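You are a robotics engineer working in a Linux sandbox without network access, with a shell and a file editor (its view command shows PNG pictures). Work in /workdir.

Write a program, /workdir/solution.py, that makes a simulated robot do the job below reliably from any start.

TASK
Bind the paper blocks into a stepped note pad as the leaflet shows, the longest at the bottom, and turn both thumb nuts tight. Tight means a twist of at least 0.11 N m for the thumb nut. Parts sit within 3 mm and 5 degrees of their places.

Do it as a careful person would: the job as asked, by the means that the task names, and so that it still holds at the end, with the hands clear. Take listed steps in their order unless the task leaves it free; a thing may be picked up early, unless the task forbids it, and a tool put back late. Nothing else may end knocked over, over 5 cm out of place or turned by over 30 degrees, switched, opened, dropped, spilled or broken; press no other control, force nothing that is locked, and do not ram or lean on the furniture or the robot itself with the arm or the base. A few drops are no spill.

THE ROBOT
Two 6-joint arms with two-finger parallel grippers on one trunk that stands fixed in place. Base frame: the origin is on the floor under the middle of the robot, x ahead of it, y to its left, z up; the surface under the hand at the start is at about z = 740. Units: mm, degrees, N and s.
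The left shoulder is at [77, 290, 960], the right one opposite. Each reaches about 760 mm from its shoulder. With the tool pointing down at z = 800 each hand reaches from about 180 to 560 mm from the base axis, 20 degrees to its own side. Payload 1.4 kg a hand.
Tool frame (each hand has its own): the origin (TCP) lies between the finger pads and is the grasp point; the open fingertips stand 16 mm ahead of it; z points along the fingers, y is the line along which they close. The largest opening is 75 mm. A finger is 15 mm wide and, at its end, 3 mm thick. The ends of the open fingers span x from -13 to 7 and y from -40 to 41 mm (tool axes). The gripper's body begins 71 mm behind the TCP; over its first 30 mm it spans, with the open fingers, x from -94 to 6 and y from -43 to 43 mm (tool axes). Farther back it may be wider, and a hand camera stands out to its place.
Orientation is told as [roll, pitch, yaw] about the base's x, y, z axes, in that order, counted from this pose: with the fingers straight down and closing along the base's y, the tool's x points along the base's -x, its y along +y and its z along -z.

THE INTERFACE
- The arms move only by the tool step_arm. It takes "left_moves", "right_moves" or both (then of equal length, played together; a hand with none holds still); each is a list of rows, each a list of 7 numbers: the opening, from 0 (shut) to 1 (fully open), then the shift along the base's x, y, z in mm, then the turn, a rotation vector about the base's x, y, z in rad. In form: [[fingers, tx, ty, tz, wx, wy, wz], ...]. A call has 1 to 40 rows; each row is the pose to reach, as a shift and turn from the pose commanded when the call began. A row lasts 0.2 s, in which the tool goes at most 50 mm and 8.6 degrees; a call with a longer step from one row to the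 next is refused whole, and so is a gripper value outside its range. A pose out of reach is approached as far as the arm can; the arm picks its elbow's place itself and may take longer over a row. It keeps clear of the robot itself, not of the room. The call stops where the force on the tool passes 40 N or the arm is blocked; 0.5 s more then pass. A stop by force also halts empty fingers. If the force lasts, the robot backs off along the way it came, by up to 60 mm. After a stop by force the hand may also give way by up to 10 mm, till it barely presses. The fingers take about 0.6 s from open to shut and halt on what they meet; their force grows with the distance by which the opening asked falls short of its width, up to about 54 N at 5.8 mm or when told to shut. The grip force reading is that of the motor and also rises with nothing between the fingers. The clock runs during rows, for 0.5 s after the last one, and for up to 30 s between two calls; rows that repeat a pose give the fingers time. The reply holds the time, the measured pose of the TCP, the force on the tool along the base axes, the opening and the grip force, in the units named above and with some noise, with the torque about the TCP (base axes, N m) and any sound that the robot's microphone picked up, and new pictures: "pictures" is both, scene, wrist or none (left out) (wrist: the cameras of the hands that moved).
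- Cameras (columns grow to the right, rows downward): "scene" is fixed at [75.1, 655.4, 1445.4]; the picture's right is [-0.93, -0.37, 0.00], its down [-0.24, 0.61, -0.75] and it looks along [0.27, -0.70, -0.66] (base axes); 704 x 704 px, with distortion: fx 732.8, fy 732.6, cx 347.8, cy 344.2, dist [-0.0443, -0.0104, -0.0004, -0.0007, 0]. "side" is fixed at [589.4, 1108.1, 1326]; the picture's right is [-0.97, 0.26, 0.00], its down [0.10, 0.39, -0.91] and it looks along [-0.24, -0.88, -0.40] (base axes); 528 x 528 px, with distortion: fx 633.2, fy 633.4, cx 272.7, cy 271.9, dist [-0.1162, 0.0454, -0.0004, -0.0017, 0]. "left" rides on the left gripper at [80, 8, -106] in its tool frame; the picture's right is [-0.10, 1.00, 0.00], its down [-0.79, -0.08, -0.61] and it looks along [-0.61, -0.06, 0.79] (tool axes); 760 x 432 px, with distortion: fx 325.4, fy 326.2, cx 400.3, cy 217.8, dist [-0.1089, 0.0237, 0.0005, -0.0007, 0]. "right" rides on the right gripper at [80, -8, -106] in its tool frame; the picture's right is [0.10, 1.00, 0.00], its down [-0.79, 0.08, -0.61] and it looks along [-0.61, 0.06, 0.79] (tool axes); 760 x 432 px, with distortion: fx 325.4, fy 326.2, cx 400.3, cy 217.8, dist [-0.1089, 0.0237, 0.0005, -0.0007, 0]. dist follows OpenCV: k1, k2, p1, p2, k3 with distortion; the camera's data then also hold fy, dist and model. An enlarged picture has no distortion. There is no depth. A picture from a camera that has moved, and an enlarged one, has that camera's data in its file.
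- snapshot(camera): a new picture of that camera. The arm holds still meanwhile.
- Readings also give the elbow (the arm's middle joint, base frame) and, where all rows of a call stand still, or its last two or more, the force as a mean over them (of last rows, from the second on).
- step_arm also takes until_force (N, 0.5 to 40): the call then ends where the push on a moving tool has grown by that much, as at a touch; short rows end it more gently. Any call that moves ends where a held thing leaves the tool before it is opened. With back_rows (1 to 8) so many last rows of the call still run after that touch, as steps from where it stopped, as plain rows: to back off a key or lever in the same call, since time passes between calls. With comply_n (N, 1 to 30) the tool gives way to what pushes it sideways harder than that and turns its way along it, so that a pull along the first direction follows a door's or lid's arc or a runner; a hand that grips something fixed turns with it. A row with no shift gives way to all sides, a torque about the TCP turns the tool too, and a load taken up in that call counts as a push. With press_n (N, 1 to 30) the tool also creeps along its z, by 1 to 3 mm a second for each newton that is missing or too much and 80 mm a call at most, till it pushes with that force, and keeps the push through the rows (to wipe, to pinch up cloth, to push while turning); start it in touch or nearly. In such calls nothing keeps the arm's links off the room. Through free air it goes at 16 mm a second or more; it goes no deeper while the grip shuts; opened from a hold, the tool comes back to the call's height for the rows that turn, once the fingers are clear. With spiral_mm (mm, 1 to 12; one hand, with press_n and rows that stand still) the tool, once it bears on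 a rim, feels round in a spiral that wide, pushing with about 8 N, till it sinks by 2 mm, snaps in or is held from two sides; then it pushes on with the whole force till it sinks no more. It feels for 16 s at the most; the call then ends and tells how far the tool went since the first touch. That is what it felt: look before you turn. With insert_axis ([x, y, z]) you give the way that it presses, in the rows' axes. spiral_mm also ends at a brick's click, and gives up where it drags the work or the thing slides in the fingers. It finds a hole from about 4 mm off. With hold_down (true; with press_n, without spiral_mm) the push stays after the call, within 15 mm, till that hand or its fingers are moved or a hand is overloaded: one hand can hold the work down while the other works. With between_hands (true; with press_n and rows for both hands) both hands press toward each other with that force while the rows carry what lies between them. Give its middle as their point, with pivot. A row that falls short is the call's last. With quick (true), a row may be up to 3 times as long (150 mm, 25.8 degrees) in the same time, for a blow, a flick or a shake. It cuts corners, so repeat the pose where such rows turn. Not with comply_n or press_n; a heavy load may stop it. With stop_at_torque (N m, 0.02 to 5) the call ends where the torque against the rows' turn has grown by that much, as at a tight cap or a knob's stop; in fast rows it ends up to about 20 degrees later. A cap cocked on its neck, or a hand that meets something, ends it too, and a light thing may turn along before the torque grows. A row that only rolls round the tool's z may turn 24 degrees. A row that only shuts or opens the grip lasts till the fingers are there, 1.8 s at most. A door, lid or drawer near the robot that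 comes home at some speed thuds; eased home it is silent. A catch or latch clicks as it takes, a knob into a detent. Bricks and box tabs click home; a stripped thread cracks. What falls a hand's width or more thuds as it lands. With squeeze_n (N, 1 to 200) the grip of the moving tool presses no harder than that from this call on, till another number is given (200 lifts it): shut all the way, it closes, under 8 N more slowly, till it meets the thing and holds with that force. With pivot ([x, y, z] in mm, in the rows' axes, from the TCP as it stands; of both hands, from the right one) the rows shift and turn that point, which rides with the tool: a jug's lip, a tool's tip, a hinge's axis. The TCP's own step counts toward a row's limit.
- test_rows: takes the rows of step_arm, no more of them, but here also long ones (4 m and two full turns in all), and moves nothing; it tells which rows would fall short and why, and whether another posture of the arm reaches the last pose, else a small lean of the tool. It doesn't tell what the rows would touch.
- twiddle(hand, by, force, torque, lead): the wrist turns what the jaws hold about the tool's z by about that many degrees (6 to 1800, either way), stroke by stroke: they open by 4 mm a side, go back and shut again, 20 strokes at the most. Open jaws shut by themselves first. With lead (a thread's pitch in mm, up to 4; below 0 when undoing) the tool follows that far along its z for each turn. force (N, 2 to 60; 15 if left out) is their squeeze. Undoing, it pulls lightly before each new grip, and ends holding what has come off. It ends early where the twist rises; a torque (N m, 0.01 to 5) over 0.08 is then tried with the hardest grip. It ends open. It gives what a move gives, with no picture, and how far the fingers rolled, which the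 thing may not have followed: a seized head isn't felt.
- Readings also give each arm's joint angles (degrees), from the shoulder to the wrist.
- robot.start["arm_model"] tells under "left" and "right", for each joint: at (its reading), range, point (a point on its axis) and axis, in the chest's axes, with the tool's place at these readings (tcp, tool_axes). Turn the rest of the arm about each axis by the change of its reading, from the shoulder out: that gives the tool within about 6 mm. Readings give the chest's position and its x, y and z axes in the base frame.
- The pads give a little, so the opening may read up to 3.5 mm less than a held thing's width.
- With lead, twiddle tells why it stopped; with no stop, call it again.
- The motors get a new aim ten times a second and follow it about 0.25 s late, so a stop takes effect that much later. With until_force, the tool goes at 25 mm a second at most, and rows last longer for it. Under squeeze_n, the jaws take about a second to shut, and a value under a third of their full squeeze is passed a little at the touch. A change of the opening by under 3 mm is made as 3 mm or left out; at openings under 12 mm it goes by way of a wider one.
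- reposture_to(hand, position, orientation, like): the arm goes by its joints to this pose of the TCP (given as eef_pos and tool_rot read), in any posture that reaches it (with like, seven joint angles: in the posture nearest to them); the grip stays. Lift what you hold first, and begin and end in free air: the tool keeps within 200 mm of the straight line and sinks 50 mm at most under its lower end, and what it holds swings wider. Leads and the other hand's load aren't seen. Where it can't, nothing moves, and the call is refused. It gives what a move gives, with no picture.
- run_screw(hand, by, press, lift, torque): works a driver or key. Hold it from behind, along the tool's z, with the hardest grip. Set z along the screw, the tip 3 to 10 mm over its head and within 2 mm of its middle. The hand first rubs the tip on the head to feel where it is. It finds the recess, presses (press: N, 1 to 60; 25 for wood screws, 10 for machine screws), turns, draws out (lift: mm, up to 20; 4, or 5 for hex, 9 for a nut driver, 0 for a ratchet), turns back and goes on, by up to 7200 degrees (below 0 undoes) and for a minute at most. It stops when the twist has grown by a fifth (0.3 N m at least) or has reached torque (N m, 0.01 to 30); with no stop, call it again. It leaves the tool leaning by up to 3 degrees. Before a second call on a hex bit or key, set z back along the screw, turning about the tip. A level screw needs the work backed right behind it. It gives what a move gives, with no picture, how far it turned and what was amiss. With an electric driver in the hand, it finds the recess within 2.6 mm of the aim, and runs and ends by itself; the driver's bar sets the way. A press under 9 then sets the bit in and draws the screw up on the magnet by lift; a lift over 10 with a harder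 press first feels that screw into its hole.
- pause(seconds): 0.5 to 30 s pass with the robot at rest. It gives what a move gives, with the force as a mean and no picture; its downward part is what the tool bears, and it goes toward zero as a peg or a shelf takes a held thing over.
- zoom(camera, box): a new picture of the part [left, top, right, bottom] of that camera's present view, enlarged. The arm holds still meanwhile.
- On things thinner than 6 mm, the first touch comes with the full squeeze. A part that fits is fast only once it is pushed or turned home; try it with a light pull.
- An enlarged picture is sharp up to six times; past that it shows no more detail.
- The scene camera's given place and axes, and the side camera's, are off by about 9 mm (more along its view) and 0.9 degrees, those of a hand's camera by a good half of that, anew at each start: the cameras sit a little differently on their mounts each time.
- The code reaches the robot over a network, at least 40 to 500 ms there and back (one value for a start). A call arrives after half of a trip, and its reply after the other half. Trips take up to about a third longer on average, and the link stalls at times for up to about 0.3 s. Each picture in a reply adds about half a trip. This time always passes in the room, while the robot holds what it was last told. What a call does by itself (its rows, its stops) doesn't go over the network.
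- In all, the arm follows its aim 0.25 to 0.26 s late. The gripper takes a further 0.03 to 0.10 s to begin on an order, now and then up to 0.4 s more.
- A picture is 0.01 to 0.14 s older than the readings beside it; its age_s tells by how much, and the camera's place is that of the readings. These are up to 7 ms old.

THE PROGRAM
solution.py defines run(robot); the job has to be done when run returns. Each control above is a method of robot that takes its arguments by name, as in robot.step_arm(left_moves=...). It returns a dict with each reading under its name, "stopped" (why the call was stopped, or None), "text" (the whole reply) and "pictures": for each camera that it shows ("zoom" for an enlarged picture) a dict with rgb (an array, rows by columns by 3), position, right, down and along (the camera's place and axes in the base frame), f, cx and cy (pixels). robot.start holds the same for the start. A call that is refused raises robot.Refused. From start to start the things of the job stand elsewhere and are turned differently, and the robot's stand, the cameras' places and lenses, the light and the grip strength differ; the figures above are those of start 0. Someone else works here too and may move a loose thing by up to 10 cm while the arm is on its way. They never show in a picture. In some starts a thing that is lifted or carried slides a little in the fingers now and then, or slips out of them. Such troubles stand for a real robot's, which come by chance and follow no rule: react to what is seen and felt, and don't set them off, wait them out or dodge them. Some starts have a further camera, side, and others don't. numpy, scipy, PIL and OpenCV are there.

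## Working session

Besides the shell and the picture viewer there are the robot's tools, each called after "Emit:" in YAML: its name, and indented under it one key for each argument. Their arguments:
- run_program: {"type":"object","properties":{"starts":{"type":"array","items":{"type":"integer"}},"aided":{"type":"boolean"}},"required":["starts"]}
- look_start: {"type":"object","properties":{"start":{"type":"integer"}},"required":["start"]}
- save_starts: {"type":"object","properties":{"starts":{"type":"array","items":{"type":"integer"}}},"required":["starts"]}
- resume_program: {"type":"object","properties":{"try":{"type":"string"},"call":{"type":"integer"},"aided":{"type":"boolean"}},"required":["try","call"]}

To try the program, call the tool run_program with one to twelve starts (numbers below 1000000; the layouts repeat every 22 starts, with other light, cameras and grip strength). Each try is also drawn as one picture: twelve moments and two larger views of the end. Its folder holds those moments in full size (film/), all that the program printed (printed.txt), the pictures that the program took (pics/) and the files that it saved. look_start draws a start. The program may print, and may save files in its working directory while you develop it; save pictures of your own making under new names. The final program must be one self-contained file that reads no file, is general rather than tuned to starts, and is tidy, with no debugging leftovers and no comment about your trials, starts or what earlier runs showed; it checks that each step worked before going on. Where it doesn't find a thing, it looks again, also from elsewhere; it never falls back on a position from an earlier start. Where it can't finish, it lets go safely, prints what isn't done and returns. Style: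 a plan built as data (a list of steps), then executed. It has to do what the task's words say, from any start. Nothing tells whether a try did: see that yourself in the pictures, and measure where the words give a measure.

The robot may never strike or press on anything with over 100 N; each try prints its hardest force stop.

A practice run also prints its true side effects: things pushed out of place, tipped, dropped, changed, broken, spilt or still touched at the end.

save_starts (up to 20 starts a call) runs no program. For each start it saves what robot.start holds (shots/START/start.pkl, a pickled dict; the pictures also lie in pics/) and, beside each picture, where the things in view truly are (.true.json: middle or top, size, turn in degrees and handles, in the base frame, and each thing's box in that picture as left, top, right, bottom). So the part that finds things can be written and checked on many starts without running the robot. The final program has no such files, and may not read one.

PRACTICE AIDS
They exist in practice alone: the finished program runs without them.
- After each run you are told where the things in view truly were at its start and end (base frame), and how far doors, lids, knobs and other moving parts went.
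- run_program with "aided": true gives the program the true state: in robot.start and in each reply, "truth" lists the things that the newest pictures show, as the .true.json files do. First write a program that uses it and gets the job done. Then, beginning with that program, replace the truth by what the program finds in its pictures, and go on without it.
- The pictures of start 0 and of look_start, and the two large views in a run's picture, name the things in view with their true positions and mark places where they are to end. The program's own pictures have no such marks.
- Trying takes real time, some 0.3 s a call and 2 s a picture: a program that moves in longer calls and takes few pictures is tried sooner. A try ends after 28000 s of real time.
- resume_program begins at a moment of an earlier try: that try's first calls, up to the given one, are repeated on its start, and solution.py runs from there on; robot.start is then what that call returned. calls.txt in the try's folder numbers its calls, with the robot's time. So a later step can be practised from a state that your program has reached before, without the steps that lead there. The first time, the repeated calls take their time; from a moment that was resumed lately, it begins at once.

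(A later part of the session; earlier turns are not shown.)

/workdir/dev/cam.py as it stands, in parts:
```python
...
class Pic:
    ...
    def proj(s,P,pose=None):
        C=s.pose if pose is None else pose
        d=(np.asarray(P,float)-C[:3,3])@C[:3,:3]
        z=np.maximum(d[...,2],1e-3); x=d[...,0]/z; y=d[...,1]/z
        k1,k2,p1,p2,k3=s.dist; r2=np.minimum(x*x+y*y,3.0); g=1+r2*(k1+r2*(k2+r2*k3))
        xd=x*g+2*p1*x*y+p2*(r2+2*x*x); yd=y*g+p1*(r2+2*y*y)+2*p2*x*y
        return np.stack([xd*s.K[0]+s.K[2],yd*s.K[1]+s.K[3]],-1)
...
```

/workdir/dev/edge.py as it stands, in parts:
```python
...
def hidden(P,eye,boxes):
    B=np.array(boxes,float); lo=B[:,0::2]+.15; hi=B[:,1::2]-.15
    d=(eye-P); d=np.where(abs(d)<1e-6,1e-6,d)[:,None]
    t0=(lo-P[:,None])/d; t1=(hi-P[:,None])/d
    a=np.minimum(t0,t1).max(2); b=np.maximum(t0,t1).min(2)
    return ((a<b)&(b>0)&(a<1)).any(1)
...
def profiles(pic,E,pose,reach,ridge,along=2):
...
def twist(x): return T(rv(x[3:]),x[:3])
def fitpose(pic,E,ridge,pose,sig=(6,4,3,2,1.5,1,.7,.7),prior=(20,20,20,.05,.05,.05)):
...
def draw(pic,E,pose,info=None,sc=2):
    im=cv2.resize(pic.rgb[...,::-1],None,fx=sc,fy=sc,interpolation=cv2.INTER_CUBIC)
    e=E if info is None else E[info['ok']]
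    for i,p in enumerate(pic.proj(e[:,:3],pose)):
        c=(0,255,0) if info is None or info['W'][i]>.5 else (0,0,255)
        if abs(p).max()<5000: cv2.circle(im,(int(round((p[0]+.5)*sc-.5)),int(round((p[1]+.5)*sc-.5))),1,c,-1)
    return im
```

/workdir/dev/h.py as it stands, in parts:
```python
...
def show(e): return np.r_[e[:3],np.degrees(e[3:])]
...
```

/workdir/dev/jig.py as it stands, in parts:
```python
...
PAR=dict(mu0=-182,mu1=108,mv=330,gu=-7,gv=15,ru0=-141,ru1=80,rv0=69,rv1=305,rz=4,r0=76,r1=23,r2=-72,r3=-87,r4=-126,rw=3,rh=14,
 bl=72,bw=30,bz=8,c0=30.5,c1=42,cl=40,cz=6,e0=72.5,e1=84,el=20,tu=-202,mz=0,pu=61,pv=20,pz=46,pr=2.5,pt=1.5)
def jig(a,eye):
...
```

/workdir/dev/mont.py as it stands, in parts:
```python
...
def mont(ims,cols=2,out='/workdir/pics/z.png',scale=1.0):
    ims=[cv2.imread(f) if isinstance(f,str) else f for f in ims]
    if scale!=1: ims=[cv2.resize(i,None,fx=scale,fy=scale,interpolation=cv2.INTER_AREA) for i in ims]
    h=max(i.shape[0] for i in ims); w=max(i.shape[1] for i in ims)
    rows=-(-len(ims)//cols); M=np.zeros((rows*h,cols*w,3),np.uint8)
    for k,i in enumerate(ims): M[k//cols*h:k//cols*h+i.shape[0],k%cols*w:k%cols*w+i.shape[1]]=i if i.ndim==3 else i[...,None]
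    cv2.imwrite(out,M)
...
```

View /workdir/pics/z.png

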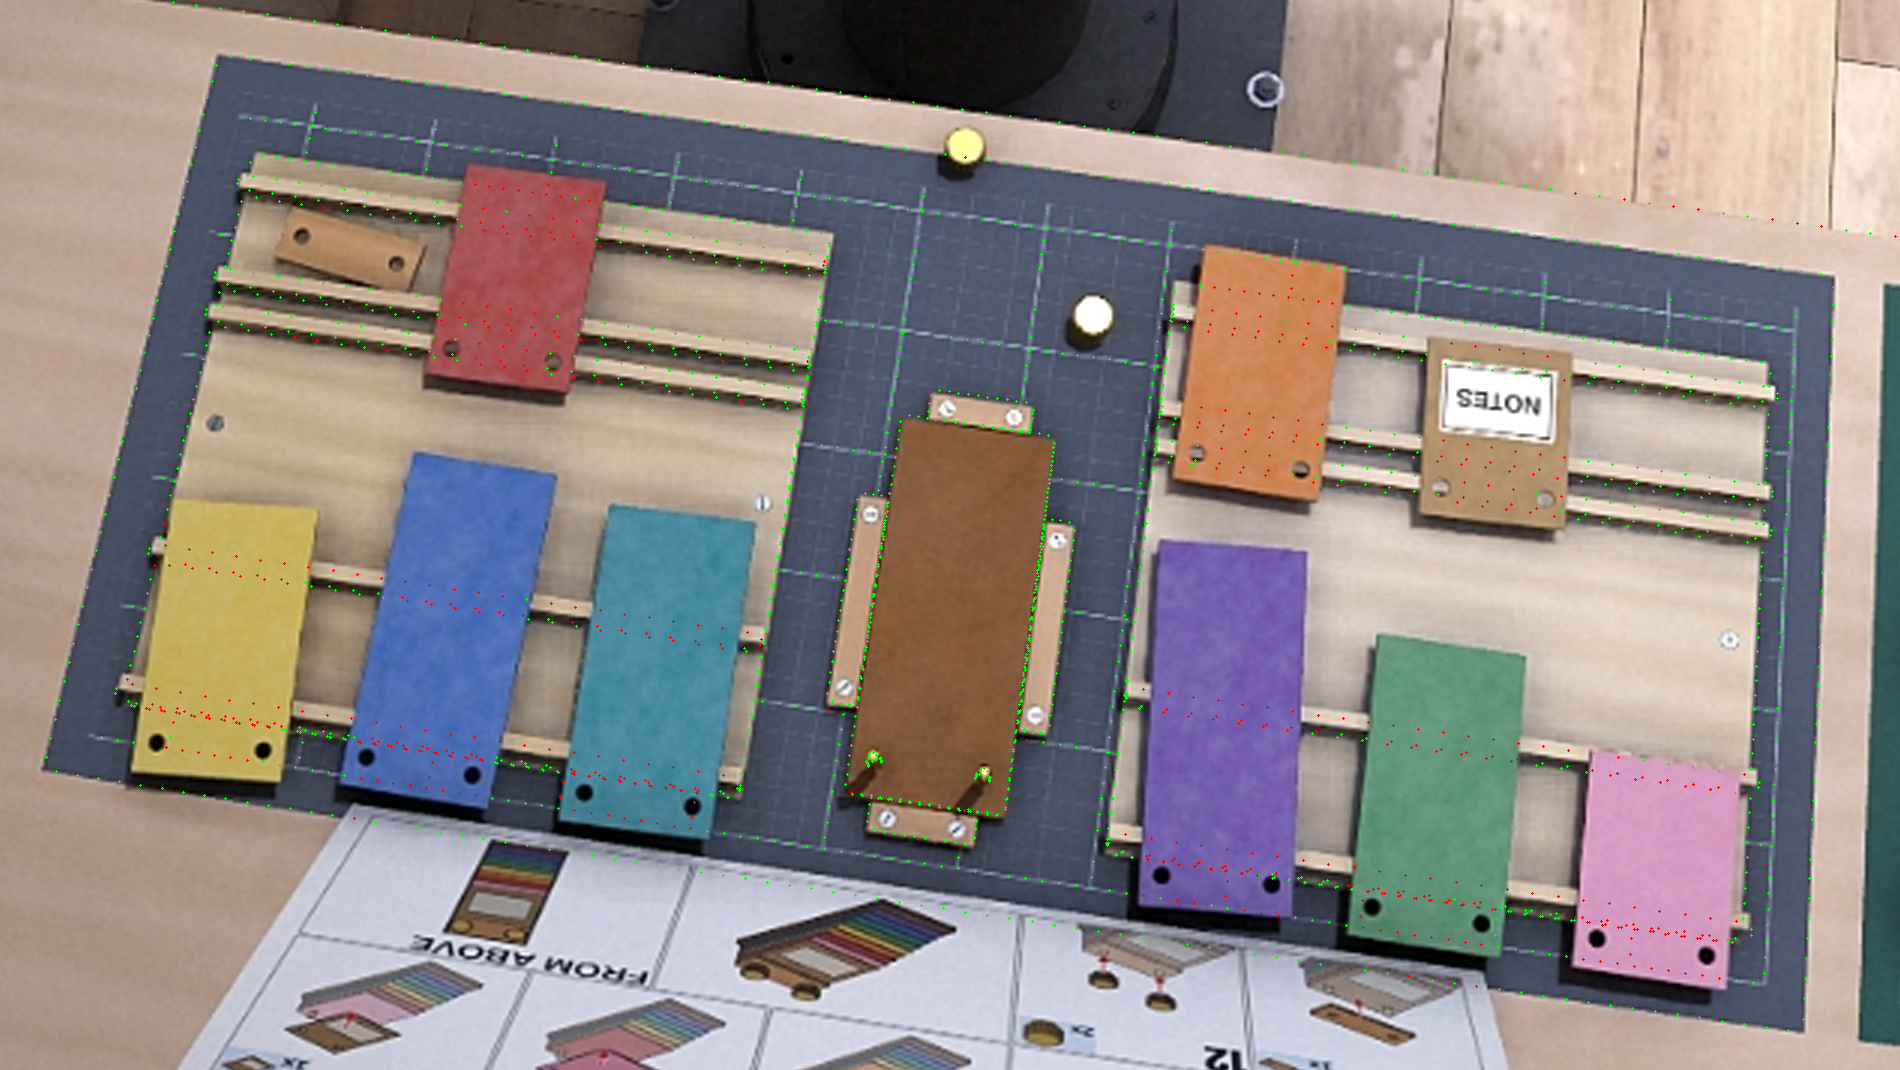

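```bash
cd /workdir; cat > dev/coarse.py <<'E'
from jig import *
from scipy.optimize import minimize
def labels():
    U,V=np.meshgrid(np.arange(-198,100,6.),np.arange(-345,346,6.)); U=U.ravel(); V=V.ravel()
    mat=(U>-182)&(abs(V)<330); rack=(U>-141)&(U<80)&(abs(V)>69)&(abs(V)<305)
    brd=((abs(U)<72)&(abs(V)<30))|((abs(U)<40)&(abs(V)<42))|((abs(U)<84)&(abs(V)<20))
    wood=~mat|rack|brd
    keep=~((U>60)&(abs(V)>69))
    return np.c_[U,V,np.where(rack|brd,6,0)][keep],wood[keep]*1.
LP,LW=labels()
def warm(rgb):
    a=cv2.GaussianBlur(rgb.astype(np.float32),(0,0),1)+8
    return ((a.max(2)-a.min(2))/a.max(2)).clip(0,.5)*.0+np.clip(np.maximum((a[...,0]-a[...,2])/(a[...,0]+a[...,2]),(a.max(2)-a.min(2))/a.max(2)-.45),-.2,.25)
def handmask(pic):
    m=np.full(pic.rgb.shape[:2],255,np.uint8)
    cv2.fillPoly(m,[np.array([(120,432),(130,335),(290,160),(330,160),(335,335),(465,335),(465,160),(510,160),(670,335),(680,432)])],0)
    return m
def coarse(pic,pose):
    W=warm(pic.rgb); h,w=W.shape; m=(pic.mask>0).astype(np.float32) if hasattr(pic,'mask') else np.ones_like(W)
    def mk(sg):
        b=cv2.GaussianBlur(W*m,(0,0),sg)/(cv2.GaussianBlur(m,(0,0),sg)+1e-3); return np.dstack([b,m])
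    def score(img,P):
        p=pic.proj(LP,P).astype(np.float32); s=cv2.remap(img,p[None,:,0],p[None,:,1],cv2.INTER_LINEAR)[0]
        k=s[:,1]*((LP-P[:3,3])@P[:3,2]>20); k=k/np.maximum(np.linalg.norm(LP-P[:3,3],axis=1),1)**2; k/=k.sum()+1e-12
        a=s[:,0]-k@s[:,0]; b=LW-k@LW
        return (k@(a*b))/np.sqrt((k@(a*a))*(k@(b*b))+1e-12)
    img=mk(5); g=np.radians(np.arange(-8,8.1,2))
    cands=[pose@twist(np.r_[0,0,0,a,b,c]) for a in g for b in g for c in g[2:7]]
    best=max(cands,key=lambda P:score(img,P))
    for sg in (4,2):
        img=mk(sg); sc=np.array([4,4,4,.012,.012,.012]); b0=best
        r=minimize(lambda x:-score(img,b0@twist(x*sc))+2e-4*x@x,np.zeros(6),method='Powell',options=dict(xtol=.05,ftol=1e-3))
        best=b0@twist(r.x*sc)
    return best,-r.fun
def locate(p,pose,par=PAR,sig=(4,3,2,1.5,1,.7,.7)):
    E,rg,B=jig(par,pose[:3,3]); v=~hidden(E[:,:3],pose[:3,3],B)
    pose,info=fitpose(p,E[v],rg[v],pose,sig=sig); info['idx']=np.flatnonzero(v)[info['ok']]; info['E']=E[v]
    return pose,info
E
cat > dev/cal1.py <<'E'
import sys; sys.path.insert(0,'dev')
from coarse import *; from mont import *; from h import *
out=[]; ims=[]
for run,b in (('006_start8',(493,60,740)),('006_start21',(493,10,740)),('005_start1',(493,10,740))):
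    L=pickle.load(open(f'runs/{run}/log.pkl','rb')); Jinv=np.linalg.inv(T(p=b)); last=None
    for t,r,c in L:
        if t not in('cal','big','small'): continue
        h=[k for k in r['pictures'] if k in('left','right')][0]
        p=Pic(r['pictures'][h]); p.mask=handmask(p)
        if t=='small': P,sc=Jinv@p.read@last,0
        else: P,sc=coarse(p,Jinv@p.read)
        P,info=locate(p,P); P,info=locate(p,P,sig=(2,1.5,1,.7))
        last=np.linalg.inv(Jinv@p.read)@P
        Tt=np.linalg.inv(Jinv)@P@np.linalg.inv(p.read)@pose(r,h)
        print(run,t,h,f'{sc:.2f} {info["W"].mean():.2f}',show(err(Tt,pose(r,h))),r[h+'_joint angles'])
        out.append(dict(run=run,tag=t,h=h,pic=r['pictures'][h],pose=P,r={k:v for k,v in r.items() if k!='pictures'},cmd=c,J=np.linalg.inv(Jinv),start={k:v for k,v in L[0][1].items() if k!='pictures'}))
        if t=='cal' and run=='006_start8': ims.append(draw(p,info['E'],P,info,1))
pickle.dump(out,open('dev/cal.pkl','wb')); mont(ims[:16:2],2)
E
time python3 dev/cal1.py
```

```text
006_start8 cal left 0.77 0.59 [ 3.12 -3.47 -1.32 -0.34 -2.34 -1.7 ] [6.5, 19.8, 0.0, 92.4, 67.5, 90.0, 6.3]
006_start8 cal left 0.67 0.54 [ 4.68 -0.99 -0.61 -0.59 -1.66 -1.77] [5.7, 29.4, 0.0, 85.0, 55.6, 91.1, 5.5]
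006_start8 cal left 0.74 0.58 [ 5.15 -1.98 -1.37 -0.55 -1.57 -1.56] [17.5, 32.5, 0.0, 93.0, 54.6, 89.8, 17.7]
006_start8 cal left 0.74 0.62 [ 4.44 -4.61 -2.53 -0.42 -1.32 -1.47] [32.5, 41.5, 0.0, 66.4, 72.1, 89.7, 32.4]
006_start8 cal left 0.80 0.49 [-3.92 -4.47 -5.73 -1.1  -6.28 -1.8 ] [40.0, 29.1, 0.0, 102.2, 38.9, 91.9, 9.8]
006_start8 cal left 0.60 0.49 [ 6.98 -5.76 -0.26  0.25  2.3  -1.42] [32.5, 40.1, 0.0, 84.2, 38.6, 100.8, 31.0]
006_start8 cal left 0.53 0.45 [-15.45  -8.03   1.5    2.09  -4.5   -3.08] [30.3, 45.0, 0.0, 80.9, 27.9, 104.5, 26.9]
006_start8 cal left 0.61 0.41 [-3.62 -5.76  0.08  0.58  0.11 -1.98] [25.4, 43.4, 0.0, 87.6, 14.2, 87.3, -3.9]
006_start8 cal left 0.72 0.55 [-1.07 -3.81  1.26 -0.84 -2.89 -0.2 ] [20.8, 45.7, 0.0, 82.0, 24.0, 68.4, -33.7]
006_start8 cal left 0.47 0.42 [-2.87 -7.93  0.85  4.14  0.35 -1.71] [29.1, 45.7, 0.0, 82.1, 23.6, 111.3, 33.7]
006_start8 cal left 0.41 0.38 [14.64 -5.35  4.43  1.73  2.83 -5.97] [19.4, 36.7, 0.0, 97.0, 23.0, 98.4, 17.3]
006_start8 cal left 0.60 0.42 [ 0.73 -2.53  3.37  0.68  1.7  -1.28] [-2.9, 32.1, 0.0, 104.5, 18.3, 88.6, -2.5]
006_start8 cal left 0.75 0.42 [ 9.69 -1.12 -2.11 -0.75 -3.31  0.47] [9.8, 25.1, 0.0, 113.2, 31.8, 91.5, 9.9]
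006_start8 cal left 0.71 0.59 [ 5.81 -0.16  0.76 -0.17 -1.   -1.57] [3.2, 22.8, 0.0, 107.1, 49.8, 90.0, 73.1]
006_start8 cal left 0.70 0.51 [ 1.1  -0.09  3.44 -0.38 -2.69 -1.92] [16.2, 25.7, 0.0, 103.1, 51.2, 89.8, -53.8]
006_start8 cal left 0.78 0.68 [ 3.84 -4.22 -5.28 -0.93 -2.25 -1.52] [23.9, 23.4, 0.0, 98.9, 71.5, 83.9, 23.1]
006_start8 cal right 0.82 0.58 [-1.3   2.15  3.07 -1.6  -0.64  2.04] [24.1, 27.5, 0.0, 81.7, 71.1, 90.4, 24.2]
006_start8 cal right 0.71 0.57 [-0.88  2.1   1.81 -1.67  0.39  2.22] [21.5, 36.0, 0.0, 74.3, 60.1, 93.7, 21.2]
006_start8 cal right 0.81 0.59 [ 0.89 -0.55  1.94 -1.62 -0.2   2.12] [32.5, 43.9, 0.0, 73.9, 62.3, 90.1, 32.8]
006_start8 cal right 0.82 0.65 [ 1.1   1.34 -0.62 -2.14 -0.46  1.95] [41.8, 62.6, 0.0, 30.0, 86.8, 89.7, 41.9]
006_start8 cal right 0.81 0.62 [-2.49 -2.62 -0.18 -2.56 -1.24  1.67] [51.1, 47.0, 0.0, 71.4, 51.7, 93.7, 20.8]
006_start8 cal right 0.61 0.47 [-1.58  0.89 -0.38 -1.62  2.51  1.71] [43.6, 61.0, 0.0, 46.4, 58.1, 103.8, 41.8]
006_start8 cal right 0.40 0.43 [-3.44 -5.12 -4.58  2.24  2.64  1.4 ] [41.4, 66.8, 0.0, 39.5, 50.3, 109.3, 37.2]
006_start8 cal right 0.51 0.45 [-13.76   1.07  -6.67  -2.65   0.83   1.6 ] [37.2, 57.7, 0.0, 60.9, 26.8, 94.1, 5.7]
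006_start8 cal right 0.69 0.55 [-5.03 -4.47 -3.31 -2.63 -0.85  0.86] [32.9, 58.6, 0.0, 58.7, 30.9, 74.5, -22.6]
006_start8 cal right 0.44 0.50 [-18.29   0.86  -1.95  -2.57   1.23   1.87] [40.2, 66.8, 0.0, 41.6, 47.7, 116.3, 44.4]
006_start8 cal right 0.58 0.52 [-4.41  0.94 -0.14 -2.52  0.36  1.98] [32.9, 48.2, 0.0, 76.5, 34.3, 103.2, 30.3]
006_start8 cal right 0.72 0.50 [-1.01  2.66  0.85 -2.28 -0.26  2.78] [13.9, 34.4, 0.0, 100.7, 20.6, 95.7, 12.8]
006_start8 cal right 0.82 0.59 [-0.64 -1.05  2.2  -1.88  0.14  1.97] [27.4, 32.3, 0.0, 101.4, 37.1, 94.6, 27.0]
006_start8 cal right 0.79 0.58 [ 4.8   0.79  2.98 -1.5   0.44  2.31] [21.7, 28.1, 0.0, 100.0, 52.1, 90.0, 91.9]
006_start8 cal right 0.77 0.60 [-1.9  -5.22  5.27 -1.98 -0.34  2.15] [32.3, 36.0, 0.0, 87.0, 57.3, 89.8, -37.4]
006_start8 cal right 0.87 0.75 [ 2.14  1.72  0.22 -1.47 -1.08  2.14] [39.3, 37.2, 0.0, 77.5, 77.4, 80.6, 38.0]
006_start21 cal left 0.77 0.54 [ 9.18  4.64  0.73  0.92  2.71 -0.56] [14.1, 22.0, 0.0, 89.5, 68.4, 90.1, 14.1]
006_start21 cal left 0.66 0.50 [ 3.72  4.21 -0.65  0.74  1.76 -0.72] [12.5, 31.4, 0.0, 81.9, 56.9, 92.2, 12.4]
006_start21 cal left 0.70 0.55 [ 5.75  7.09  0.04  1.35  1.36 -0.44] [24.4, 36.3, 0.0, 87.2, 57.0, 90.2, 24.2]
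006_start21 cal left 0.73 0.60 [ 6.67  5.93 -2.27  2.02  1.02 -0.39] [37.7, 50.7, 0.0, 50.5, 78.9, 89.7, 37.9]
006_start21 cal left 0.74 0.45 [-5.05  6.67 -3.82  2.76 -6.87 -0.29] [45.1, 35.9, 0.0, 91.2, 43.3, 92.8, 14.8]
006_start21 cal left 0.61 0.48 [ 4.19  3.14 -1.79  3.62  1.97  0.2 ] [37.5, 46.8, 0.0, 72.6, 44.5, 102.0, 36.1]
006_start21 cal left 0.48 0.42 [-8.14  3.52 -2.96  3.66  1.75 -0.27] [35.5, 51.9, 0.0, 67.9, 35.1, 107.0, 31.5]
006_start21 cal left 0.59 0.38 [  5.63   0.63 -11.49   1.85   3.51  -0.46] [30.7, 48.1, 0.0, 79.3, 17.7, 90.6, 0.6]
006_start21 cal left 0.74 0.55 [ 2.19  3.43 -2.83  2.19  0.62  0.33] [26.1, 50.0, 0.0, 74.3, 25.5, 70.9, -29.1]
006_start21 cal left 0.42 0.41 [-5.99  5.46 -1.99  3.73  2.17  0.11] [34.0, 52.0, 0.0, 70.3, 31.2, 113.5, 38.7]
006_start21 cal left 0.39 0.39 [ 7.33  5.09  2.74  3.08  4.95 -2.37] [25.2, 40.3, 0.0, 90.4, 26.3, 100.2, 23.4]
006_start21 cal left 0.72 0.23 [51.52 10.38  3.92 -5.42 -7.63 -2.15] [4.2, 32.4, 0.0, 104.3, 18.6, 91.8, 3.7]
006_start21 cal left 0.77 0.34 [ 8.08  7.6  -2.38  0.38 -0.09  2.14] [17.8, 26.9, 0.0, 110.1, 33.3, 93.0, 17.5]
006_start21 cal left 0.70 0.57 [ 3.6   4.51  0.12  0.39  1.89 -0.36] [11.2, 24.3, 0.0, 105.6, 50.6, 90.2, 81.1]
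006_start21 cal left 0.69 0.51 [ 3.07  2.11  1.53  2.36  0.26 -0.45] [23.4, 29.0, 0.0, 98.2, 53.0, 89.9, -46.6]
006_start21 cal left 0.80 0.65 [ 5.96  5.72 -1.72  1.6   0.65 -0.59] [30.9, 28.2, 0.0, 92.0, 73.0, 82.4, 30.1]
006_start21 cal right 0.80 0.55 [ 4.91  0.69 -3.49 -0.84  0.1  -2.47] [17.3, 23.5, 0.0, 87.6, 69.0, 90.2, 17.1]
006_start21 cal right 0.71 0.56 [-3.79  1.18 -4.73  0.02 -1.37 -2.72] [14.9, 32.4, 0.0, 79.9, 57.7, 92.4, 15.0]
006_start21 cal right 0.77 0.56 [-0.09  0.1  -4.55 -0.69 -1.51 -2.42] [26.7, 38.0, 0.0, 84.1, 58.0, 89.7, 26.8]
006_start21 cal right 0.78 0.62 [ 0.76  3.45 -6.62 -0.88 -1.56 -2.59] [39.6, 56.3, 0.0, 40.3, 83.8, 90.3, 39.5]
006_start21 cal right 0.77 0.60 [-2.1   0.32 -5.14 -0.51 -1.66 -2.84] [47.1, 38.9, 0.0, 86.1, 45.4, 93.1, 16.9]
006_start21 cal right 0.60 0.46 [ 2.62  2.68 -5.34  0.91  1.69 -2.02] [39.4, 50.1, 0.0, 66.6, 47.6, 102.6, 37.8]
006_start21 cal right 0.42 0.46 [-10.28   2.72  -4.23   1.69  -0.46  -2.26] [37.2, 55.3, 0.0, 62.4, 37.4, 107.7, 33.2]
006_start21 cal right 0.44 0.50 [-0.21  1.29 -4.71  0.34  0.76 -1.43] [32.6, 50.4, 0.0, 74.7, 20.0, 91.7, 2.0]
006_start21 cal right 0.66 0.55 [-3.93  0.87 -5.24 -0.42  0.44 -2.79] [28.3, 51.6, 0.0, 71.6, 26.0, 72.1, -26.6]
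006_start21 cal right 0.41 0.44 [-11.7    1.69  -5.29   1.41   0.21  -1.18] [36.2, 55.1, 0.0, 64.1, 34.7, 114.4, 40.1]
006_start21 cal right 0.56 0.42 [ 0.2   2.95 -7.54  1.27  1.34  0.22] [27.5, 42.4, 0.0, 86.5, 28.8, 101.0, 25.2]
006_start21 cal right 0.72 0.38 [-9.91  1.75 -3.07  0.28  1.68 -2.45] [7.0, 32.4, 0.0, 103.7, 18.9, 93.0, 6.4]
006_start21 cal right 0.77 0.56 [-0.1   1.22 -3.91 -0.58 -1.61 -2.8 ] [20.4, 28.9, 0.0, 108.0, 33.9, 93.2, 20.2]
006_start21 cal right 0.77 0.42 [ 2.51  0.68  0.12  0.52 -2.42 -2.46] [14.4, 24.8, 0.0, 104.4, 50.8, 90.2, 84.6]
006_start21 cal right 0.76 0.58 [-2.16 -3.16 -1.85 -1.41 -1.26 -2.4 ] [26.4, 30.5, 0.0, 96.0, 53.7, 90.2, -43.7]
006_start21 cal right 0.84 0.70 [-0.35  2.9  -6.62 -1.58 -2.16 -2.24] [33.5, 30.7, 0.0, 88.2, 74.0, 81.7, 32.4]
005_start1 big left 0.63 0.59 [-1.54 -2.51 -0.69 -0.03 -3.67  0.26] [27.4, 37.7, 0.0, 61.4, 81.0, 89.8, 27.5]
005_start1 big left 0.62 0.61 [-1.59 -3.15 -1.18 -0.11 -3.44  0.33] [31.9, 50.5, 0.0, 55.3, 74.5, 90.0, 32.1]
005_start1 big left 0.49 0.51 [-6.69 -5.27  2.94 -0.32 -3.53 -0.02] [38.1, 45.2, 0.0, 69.9, 52.7, 99.2, 37.1]
005_start1 big left 0.28 0.47 [-1.87  0.62  4.74 -3.98 -3.47  0.99] [37.3, 46.5, 0.0, 74.0, 39.3, 105.0, 34.5]
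005_start1 big left 0.21 0.45 [-11.79  -0.51   4.66  -3.55  -1.88   0.99] [36.3, 49.3, 0.0, 73.0, 32.7, 107.3, 32.1]
005_start1 small left 0.00 0.46 [-13.16  -1.24   3.66  -3.09  -4.2    0.87] [36.3, 49.4, 0.0, 72.6, 32.8, 107.3, 32.1]
005_start1 small left 0.00 0.47 [-14.06  -0.63   4.27  -3.72  -4.85   0.49] [36.1, 49.5, 0.0, 71.9, 33.1, 107.3, 31.9]
005_start1 small left 0.00 0.47 [-14.11  -0.43   4.76  -3.6   -4.81   0.61] [35.8, 49.9, 0.0, 71.2, 33.3, 107.3, 31.7]
005_start1 small left 0.00 0.46 [-13.69  -1.44   5.06  -3.03  -4.95   0.88] [35.7, 50.2, 0.0, 70.6, 33.5, 107.3, 31.6]
005_start1 small left 0.00 0.46 [-13.61  -0.75   4.45  -3.52  -5.51   0.43] [35.7, 50.8, 0.0, 69.6, 33.9, 107.3, 31.6]
005_start1 small left 0.00 0.49 [-6.26 -3.01  4.14 -1.96 -3.35  0.89] [35.7, 50.8, 0.0, 69.6, 33.8, 107.3, 31.6]
005_start1 small left 0.00 0.54 [-4.59 -4.5   4.9  -0.81 -2.4   0.83] [35.7, 50.7, 0.0, 70.6, 33.7, 107.3, 31.6]
005_start1 small left 0.00 0.54 [-4.73 -3.27  4.51 -1.01 -3.04  0.86] [35.8, 50.4, 0.0, 71.8, 33.2, 107.3, 31.6]
005_start1 small left 0.00 0.54 [-4.56 -2.61  4.36 -1.06 -3.16  0.89] [35.9, 49.9, 0.0, 72.8, 32.8, 107.3, 31.6]
005_start1 small left 0.00 0.54 [-4.21 -2.44  4.13 -0.99 -3.06  0.93] [35.9, 49.2, 0.0, 73.7, 32.5, 107.3, 31.6]
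005_start1 small left 0.00 0.55 [-3.88 -4.69  4.55  0.03 -2.82  0.85] [35.8, 49.3, 0.0, 73.7, 32.4, 107.3, 31.6]
005_start1 small left 0.00 0.53 [-4.35 -5.49  4.77 -0.   -2.86  0.78] [35.7, 49.1, 0.0, 74.1, 32.2, 107.3, 31.6]
005_start1 small left 0.00 0.54 [-4.67 -6.03  4.71  0.09 -2.55  0.71] [35.6, 48.9, 0.0, 74.7, 31.8, 107.3, 31.5]
005_start1 small left 0.00 0.54 [-4.51 -5.97  4.88  0.07 -2.66  0.67] [35.5, 48.6, 0.0, 75.2, 31.5, 107.3, 31.4]
005_start1 small left 0.00 0.53 [-5.55 -5.69  5.   -0.11 -2.96  0.66] [35.4, 48.4, 0.0, 75.6, 31.3, 107.3, 31.3]
005_start1 small left 0.00 0.55 [-4.85 -5.13  4.97 -0.05 -2.89  0.72] [35.4, 48.4, 0.0, 75.5, 31.3, 107.3, 31.3]
005_start1 small left 0.00 0.54 [-4.18 -4.21  5.03 -0.08 -2.93  0.77] [35.5, 48.4, 0.0, 75.5, 31.3, 107.3, 31.3]
005_start1 small left 0.00 0.54 [-4.03 -3.94  5.    0.03 -2.95  0.92] [35.7, 48.5, 0.0, 74.8, 31.6, 107.3, 31.5]
005_start1 small left 0.00 0.53 [-3.78 -4.41  5.32  0.01 -2.89  0.95] [35.8, 48.7, 0.0, 73.8, 32.1, 107.3, 31.6]
005_start1 small left 0.00 0.54 [-3.48 -4.38  5.35 -0.04 -2.85  0.95] [36.1, 48.8, 0.0, 73.2, 32.5, 107.3, 31.8]
005_start1 small left 0.00 0.53 [-3.41 -4.57  4.85 -0.02 -2.83  0.91] [36.0, 48.8, 0.0, 73.0, 32.8, 107.3, 31.8]
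005_start1 small left 0.00 0.54 [-3.74 -4.39  4.67 -0.02 -2.85  0.94] [36.1, 48.8, 0.0, 72.9, 33.1, 107.3, 31.8]
005_start1 small left 0.00 0.53 [-4.87 -5.91  5.    0.01 -3.    0.8 ] [35.9, 48.9, 0.0, 72.8, 33.4, 107.3, 31.8]
005_start1 small left 0.00 0.53 [-3.59 -4.59  4.89 -0.03 -2.82  0.9 ] [36.0, 48.8, 0.0, 72.3, 34.0, 107.3, 31.8]
005_start1 small left 0.00 0.53 [-3.83 -4.57  5.   -0.03 -2.93  0.91] [36.1, 48.8, 0.0, 72.3, 34.1, 107.3, 31.9]
005_start1 small left 0.00 0.53 [-3.36 -4.71  5.11 -0.02 -2.78  0.86] [36.1, 48.8, 0.0, 72.3, 34.1, 107.3, 31.9]
005_start1 small left 0.00 0.54 [-4.35 -4.84  4.98  0.01 -2.91  0.86] [36.1, 48.8, 0.0, 72.7, 33.8, 107.3, 31.9]
005_start1 small left 0.00 0.53 [-4.12 -4.97  5.05  0.02 -2.87  0.84] [36.0, 48.8, 0.0, 72.8, 33.5, 107.3, 31.9]
005_start1 small left 0.00 0.53 [-4.21 -5.04  4.9  -0.02 -2.88  0.89] [36.0, 48.8, 0.0, 72.8, 33.3, 107.3, 31.9]
005_start1 small left 0.00 0.53 [-3.59 -5.12  5.01 -0.04 -2.74  0.9 ] [36.0, 48.8, 0.0, 72.9, 32.9, 107.3, 31.9]
real	0m38.032s
user	0m37.680s
sys	0m0.500s
```

View /workdir/pics/z.png

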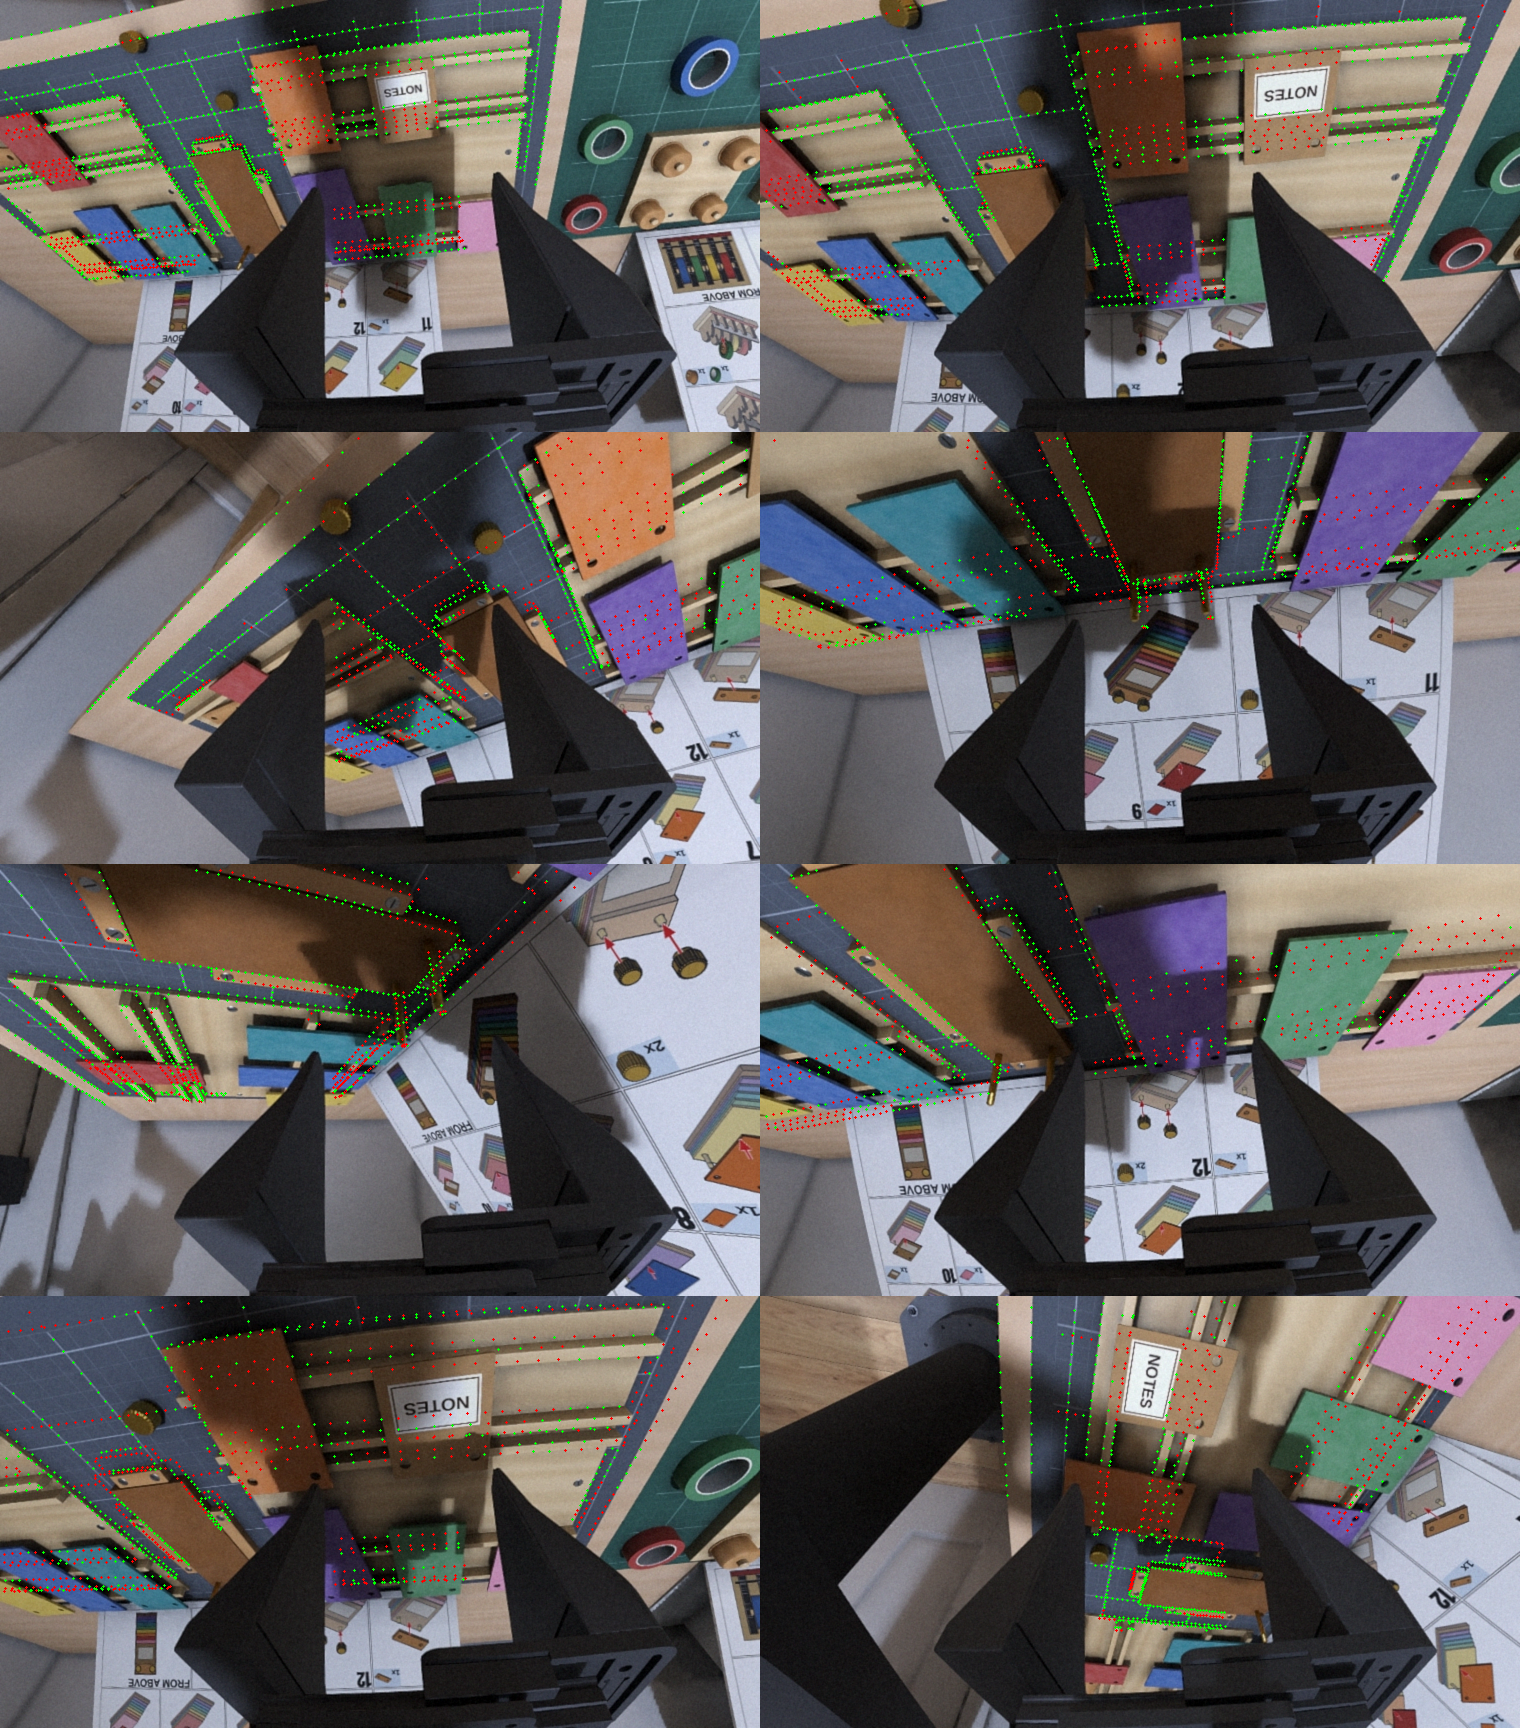

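```bash
cd /workdir; cat > dev/cal2.py <<'E'
import sys; sys.path.insert(0,'dev')
from coarse import *; from mont import *; from h import *
D=pickle.load(open('dev/cal.pkl','rb'))
views=[]
for i,d in enumerate(D):
    if d['tag']=='cal' and i%16 in (0,1,2,3,8,13,14,15):
        p=Pic(d['pic']); p.mask=handmask(p); p.pose=d['pose']; views.append([p])
# scene tiles share one pose
for run,b in (('006_start8',(493,60,740)),('006_start21',(493,10,740))):
    L=pickle.load(open(f'runs/{run}/log.pkl','rb')); Jinv=np.linalg.inv(T(p=b))
    p=[Pic(r['pictures']['scene']) for t,r,c in L if t=='scene'][0]
    P,sc=coarse(p,Jinv@p.read); P,info=locate(p,P); print(sc,info['W'].mean())
    tl=[Pic(r['pictures']['zoom']) for t,r,c in L if t=='tile']
    for q in tl: q.pose=P
    views.append(tl)
par=dict(PAR); keys=[k for k in par if k not in('mz',)]
for sg in (3,3,2.5,2,2,1.5,1.5,1,1,1):
    nk=len(keys); A=np.zeros((nk+6*len(views),)*2); b=np.zeros(len(A))
    for vi,V in enumerate(views):
        P=V[0].pose; eye=P[:3,3]; E,rg,B=jig(par,eye); vis=~hidden(E[:,:3],eye,B)
        dE=np.stack([(jig({**par,k:par[k]+.1},eye)[0][:,:3]-E[:,:3])/.1 for k in keys],2)
        for p in V:
            s=sg*(1.5 if len(V)>1 else 1); h,w_=p.rgb.shape[:2]
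            px=p.proj(E[:,:3],P); ok=vis&((E[:,:3]-eye)@P[:3,2]>20)&(px[:,0]>4)&(px[:,0]<w_-4)&(px[:,1]>4)&(px[:,1]<h-4)
            if hasattr(p,'mask'): ok[ok]=p.mask[px[ok,1].astype(int),px[ok,0].astype(int)]>0
            e=E[ok]; q,n,off,w=profiles(p,e,P,int(2.5*s)+2,rg[ok])
            k=w*np.exp(-.5*(off/s)**2); m=k.sum(1); y=(k*off).sum(1)/(m+1e-9); W=m/(m+.15)
            G=np.stack([((p.proj(e[:,:3]+.05*np.eye(3)[a],P)-q)*n).sum(1)/.05 for a in range(3)],1)
            eps=[.1]*3+[.001]*3
            Jc=np.stack([((p.proj(e[:,:3],P@twist(np.eye(6)[a]*eps[a]))-q)*n).sum(1)/eps[a] for a in range(6)],1)
            Jf=np.c_[np.einsum('na,nak->nk',G,dE[ok]),Jc]; ix=np.r_[np.arange(nk),nk+6*vi+np.arange(6)]
            A[np.ix_(ix,ix)]+=(Jf.T*W)@Jf; b[ix]+=(Jf.T*W)@y
    A[np.arange(nk),np.arange(nk)]+=3
    x=np.linalg.solve(A,b)*1.3
    for j,k in enumerate(keys): par[k]+=x[j]
    for vi,V in enumerate(views):
        P=V[0].pose@twist(x[nk+6*vi:nk+6*vi+6])
        for p in V: p.pose=P
print({k:round(float(v),2) for k,v in par.items()})
pickle.dump(par,open('dev/par.pkl','wb'))
ims=[]
for p in (views[-2][4],views[-2][5],views[-1][5],views[-1][3]):
    E,rg,B=jig(par,p.pose[:3,3]); ims.append(draw(p,E[~hidden(E[:,:3],p.pose[:3,3],B)],p.pose,None,1))
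mont(ims)
E
time python3 dev/cal2.py
```

```text
0.7585704189778566 0.6414882152107463
0.7154882232169879 0.6373675894328773
{'mu0': -182.95, 'mu1': 104.71, 'mv': 329.72, 'gu': -8.43, 'gv': 14.81, 'ru0': -143.04, 'ru1': 79.97, 'rv0': 68.0, 'rv1': 303.92, 'rz': 3.37, 'r0': 77.31, 'r1': 18.95, 'r2': -74.09, 'r3': -89.04, 'r4': -128.05, 'rw': 2.93, 'rh': 13.33, 'bl': 72.09, 'bw': 30.05, 'bz': 7.33, 'c0': 30.4, 'c1': 41.53, 'cl': 40.03, 'cz': 6.92, 'e0': 72.14, 'e1': 83.57, 'el': 19.98, 'tu': -202.72, 'mz': 0.0, 'pu': 58.94, 'pv': 19.97, 'pz': 45.39, 'pr': 2.21, 'pt': 1.56}
real	0m44.063s
user	1m11.488s
sys	0m0.419s
```

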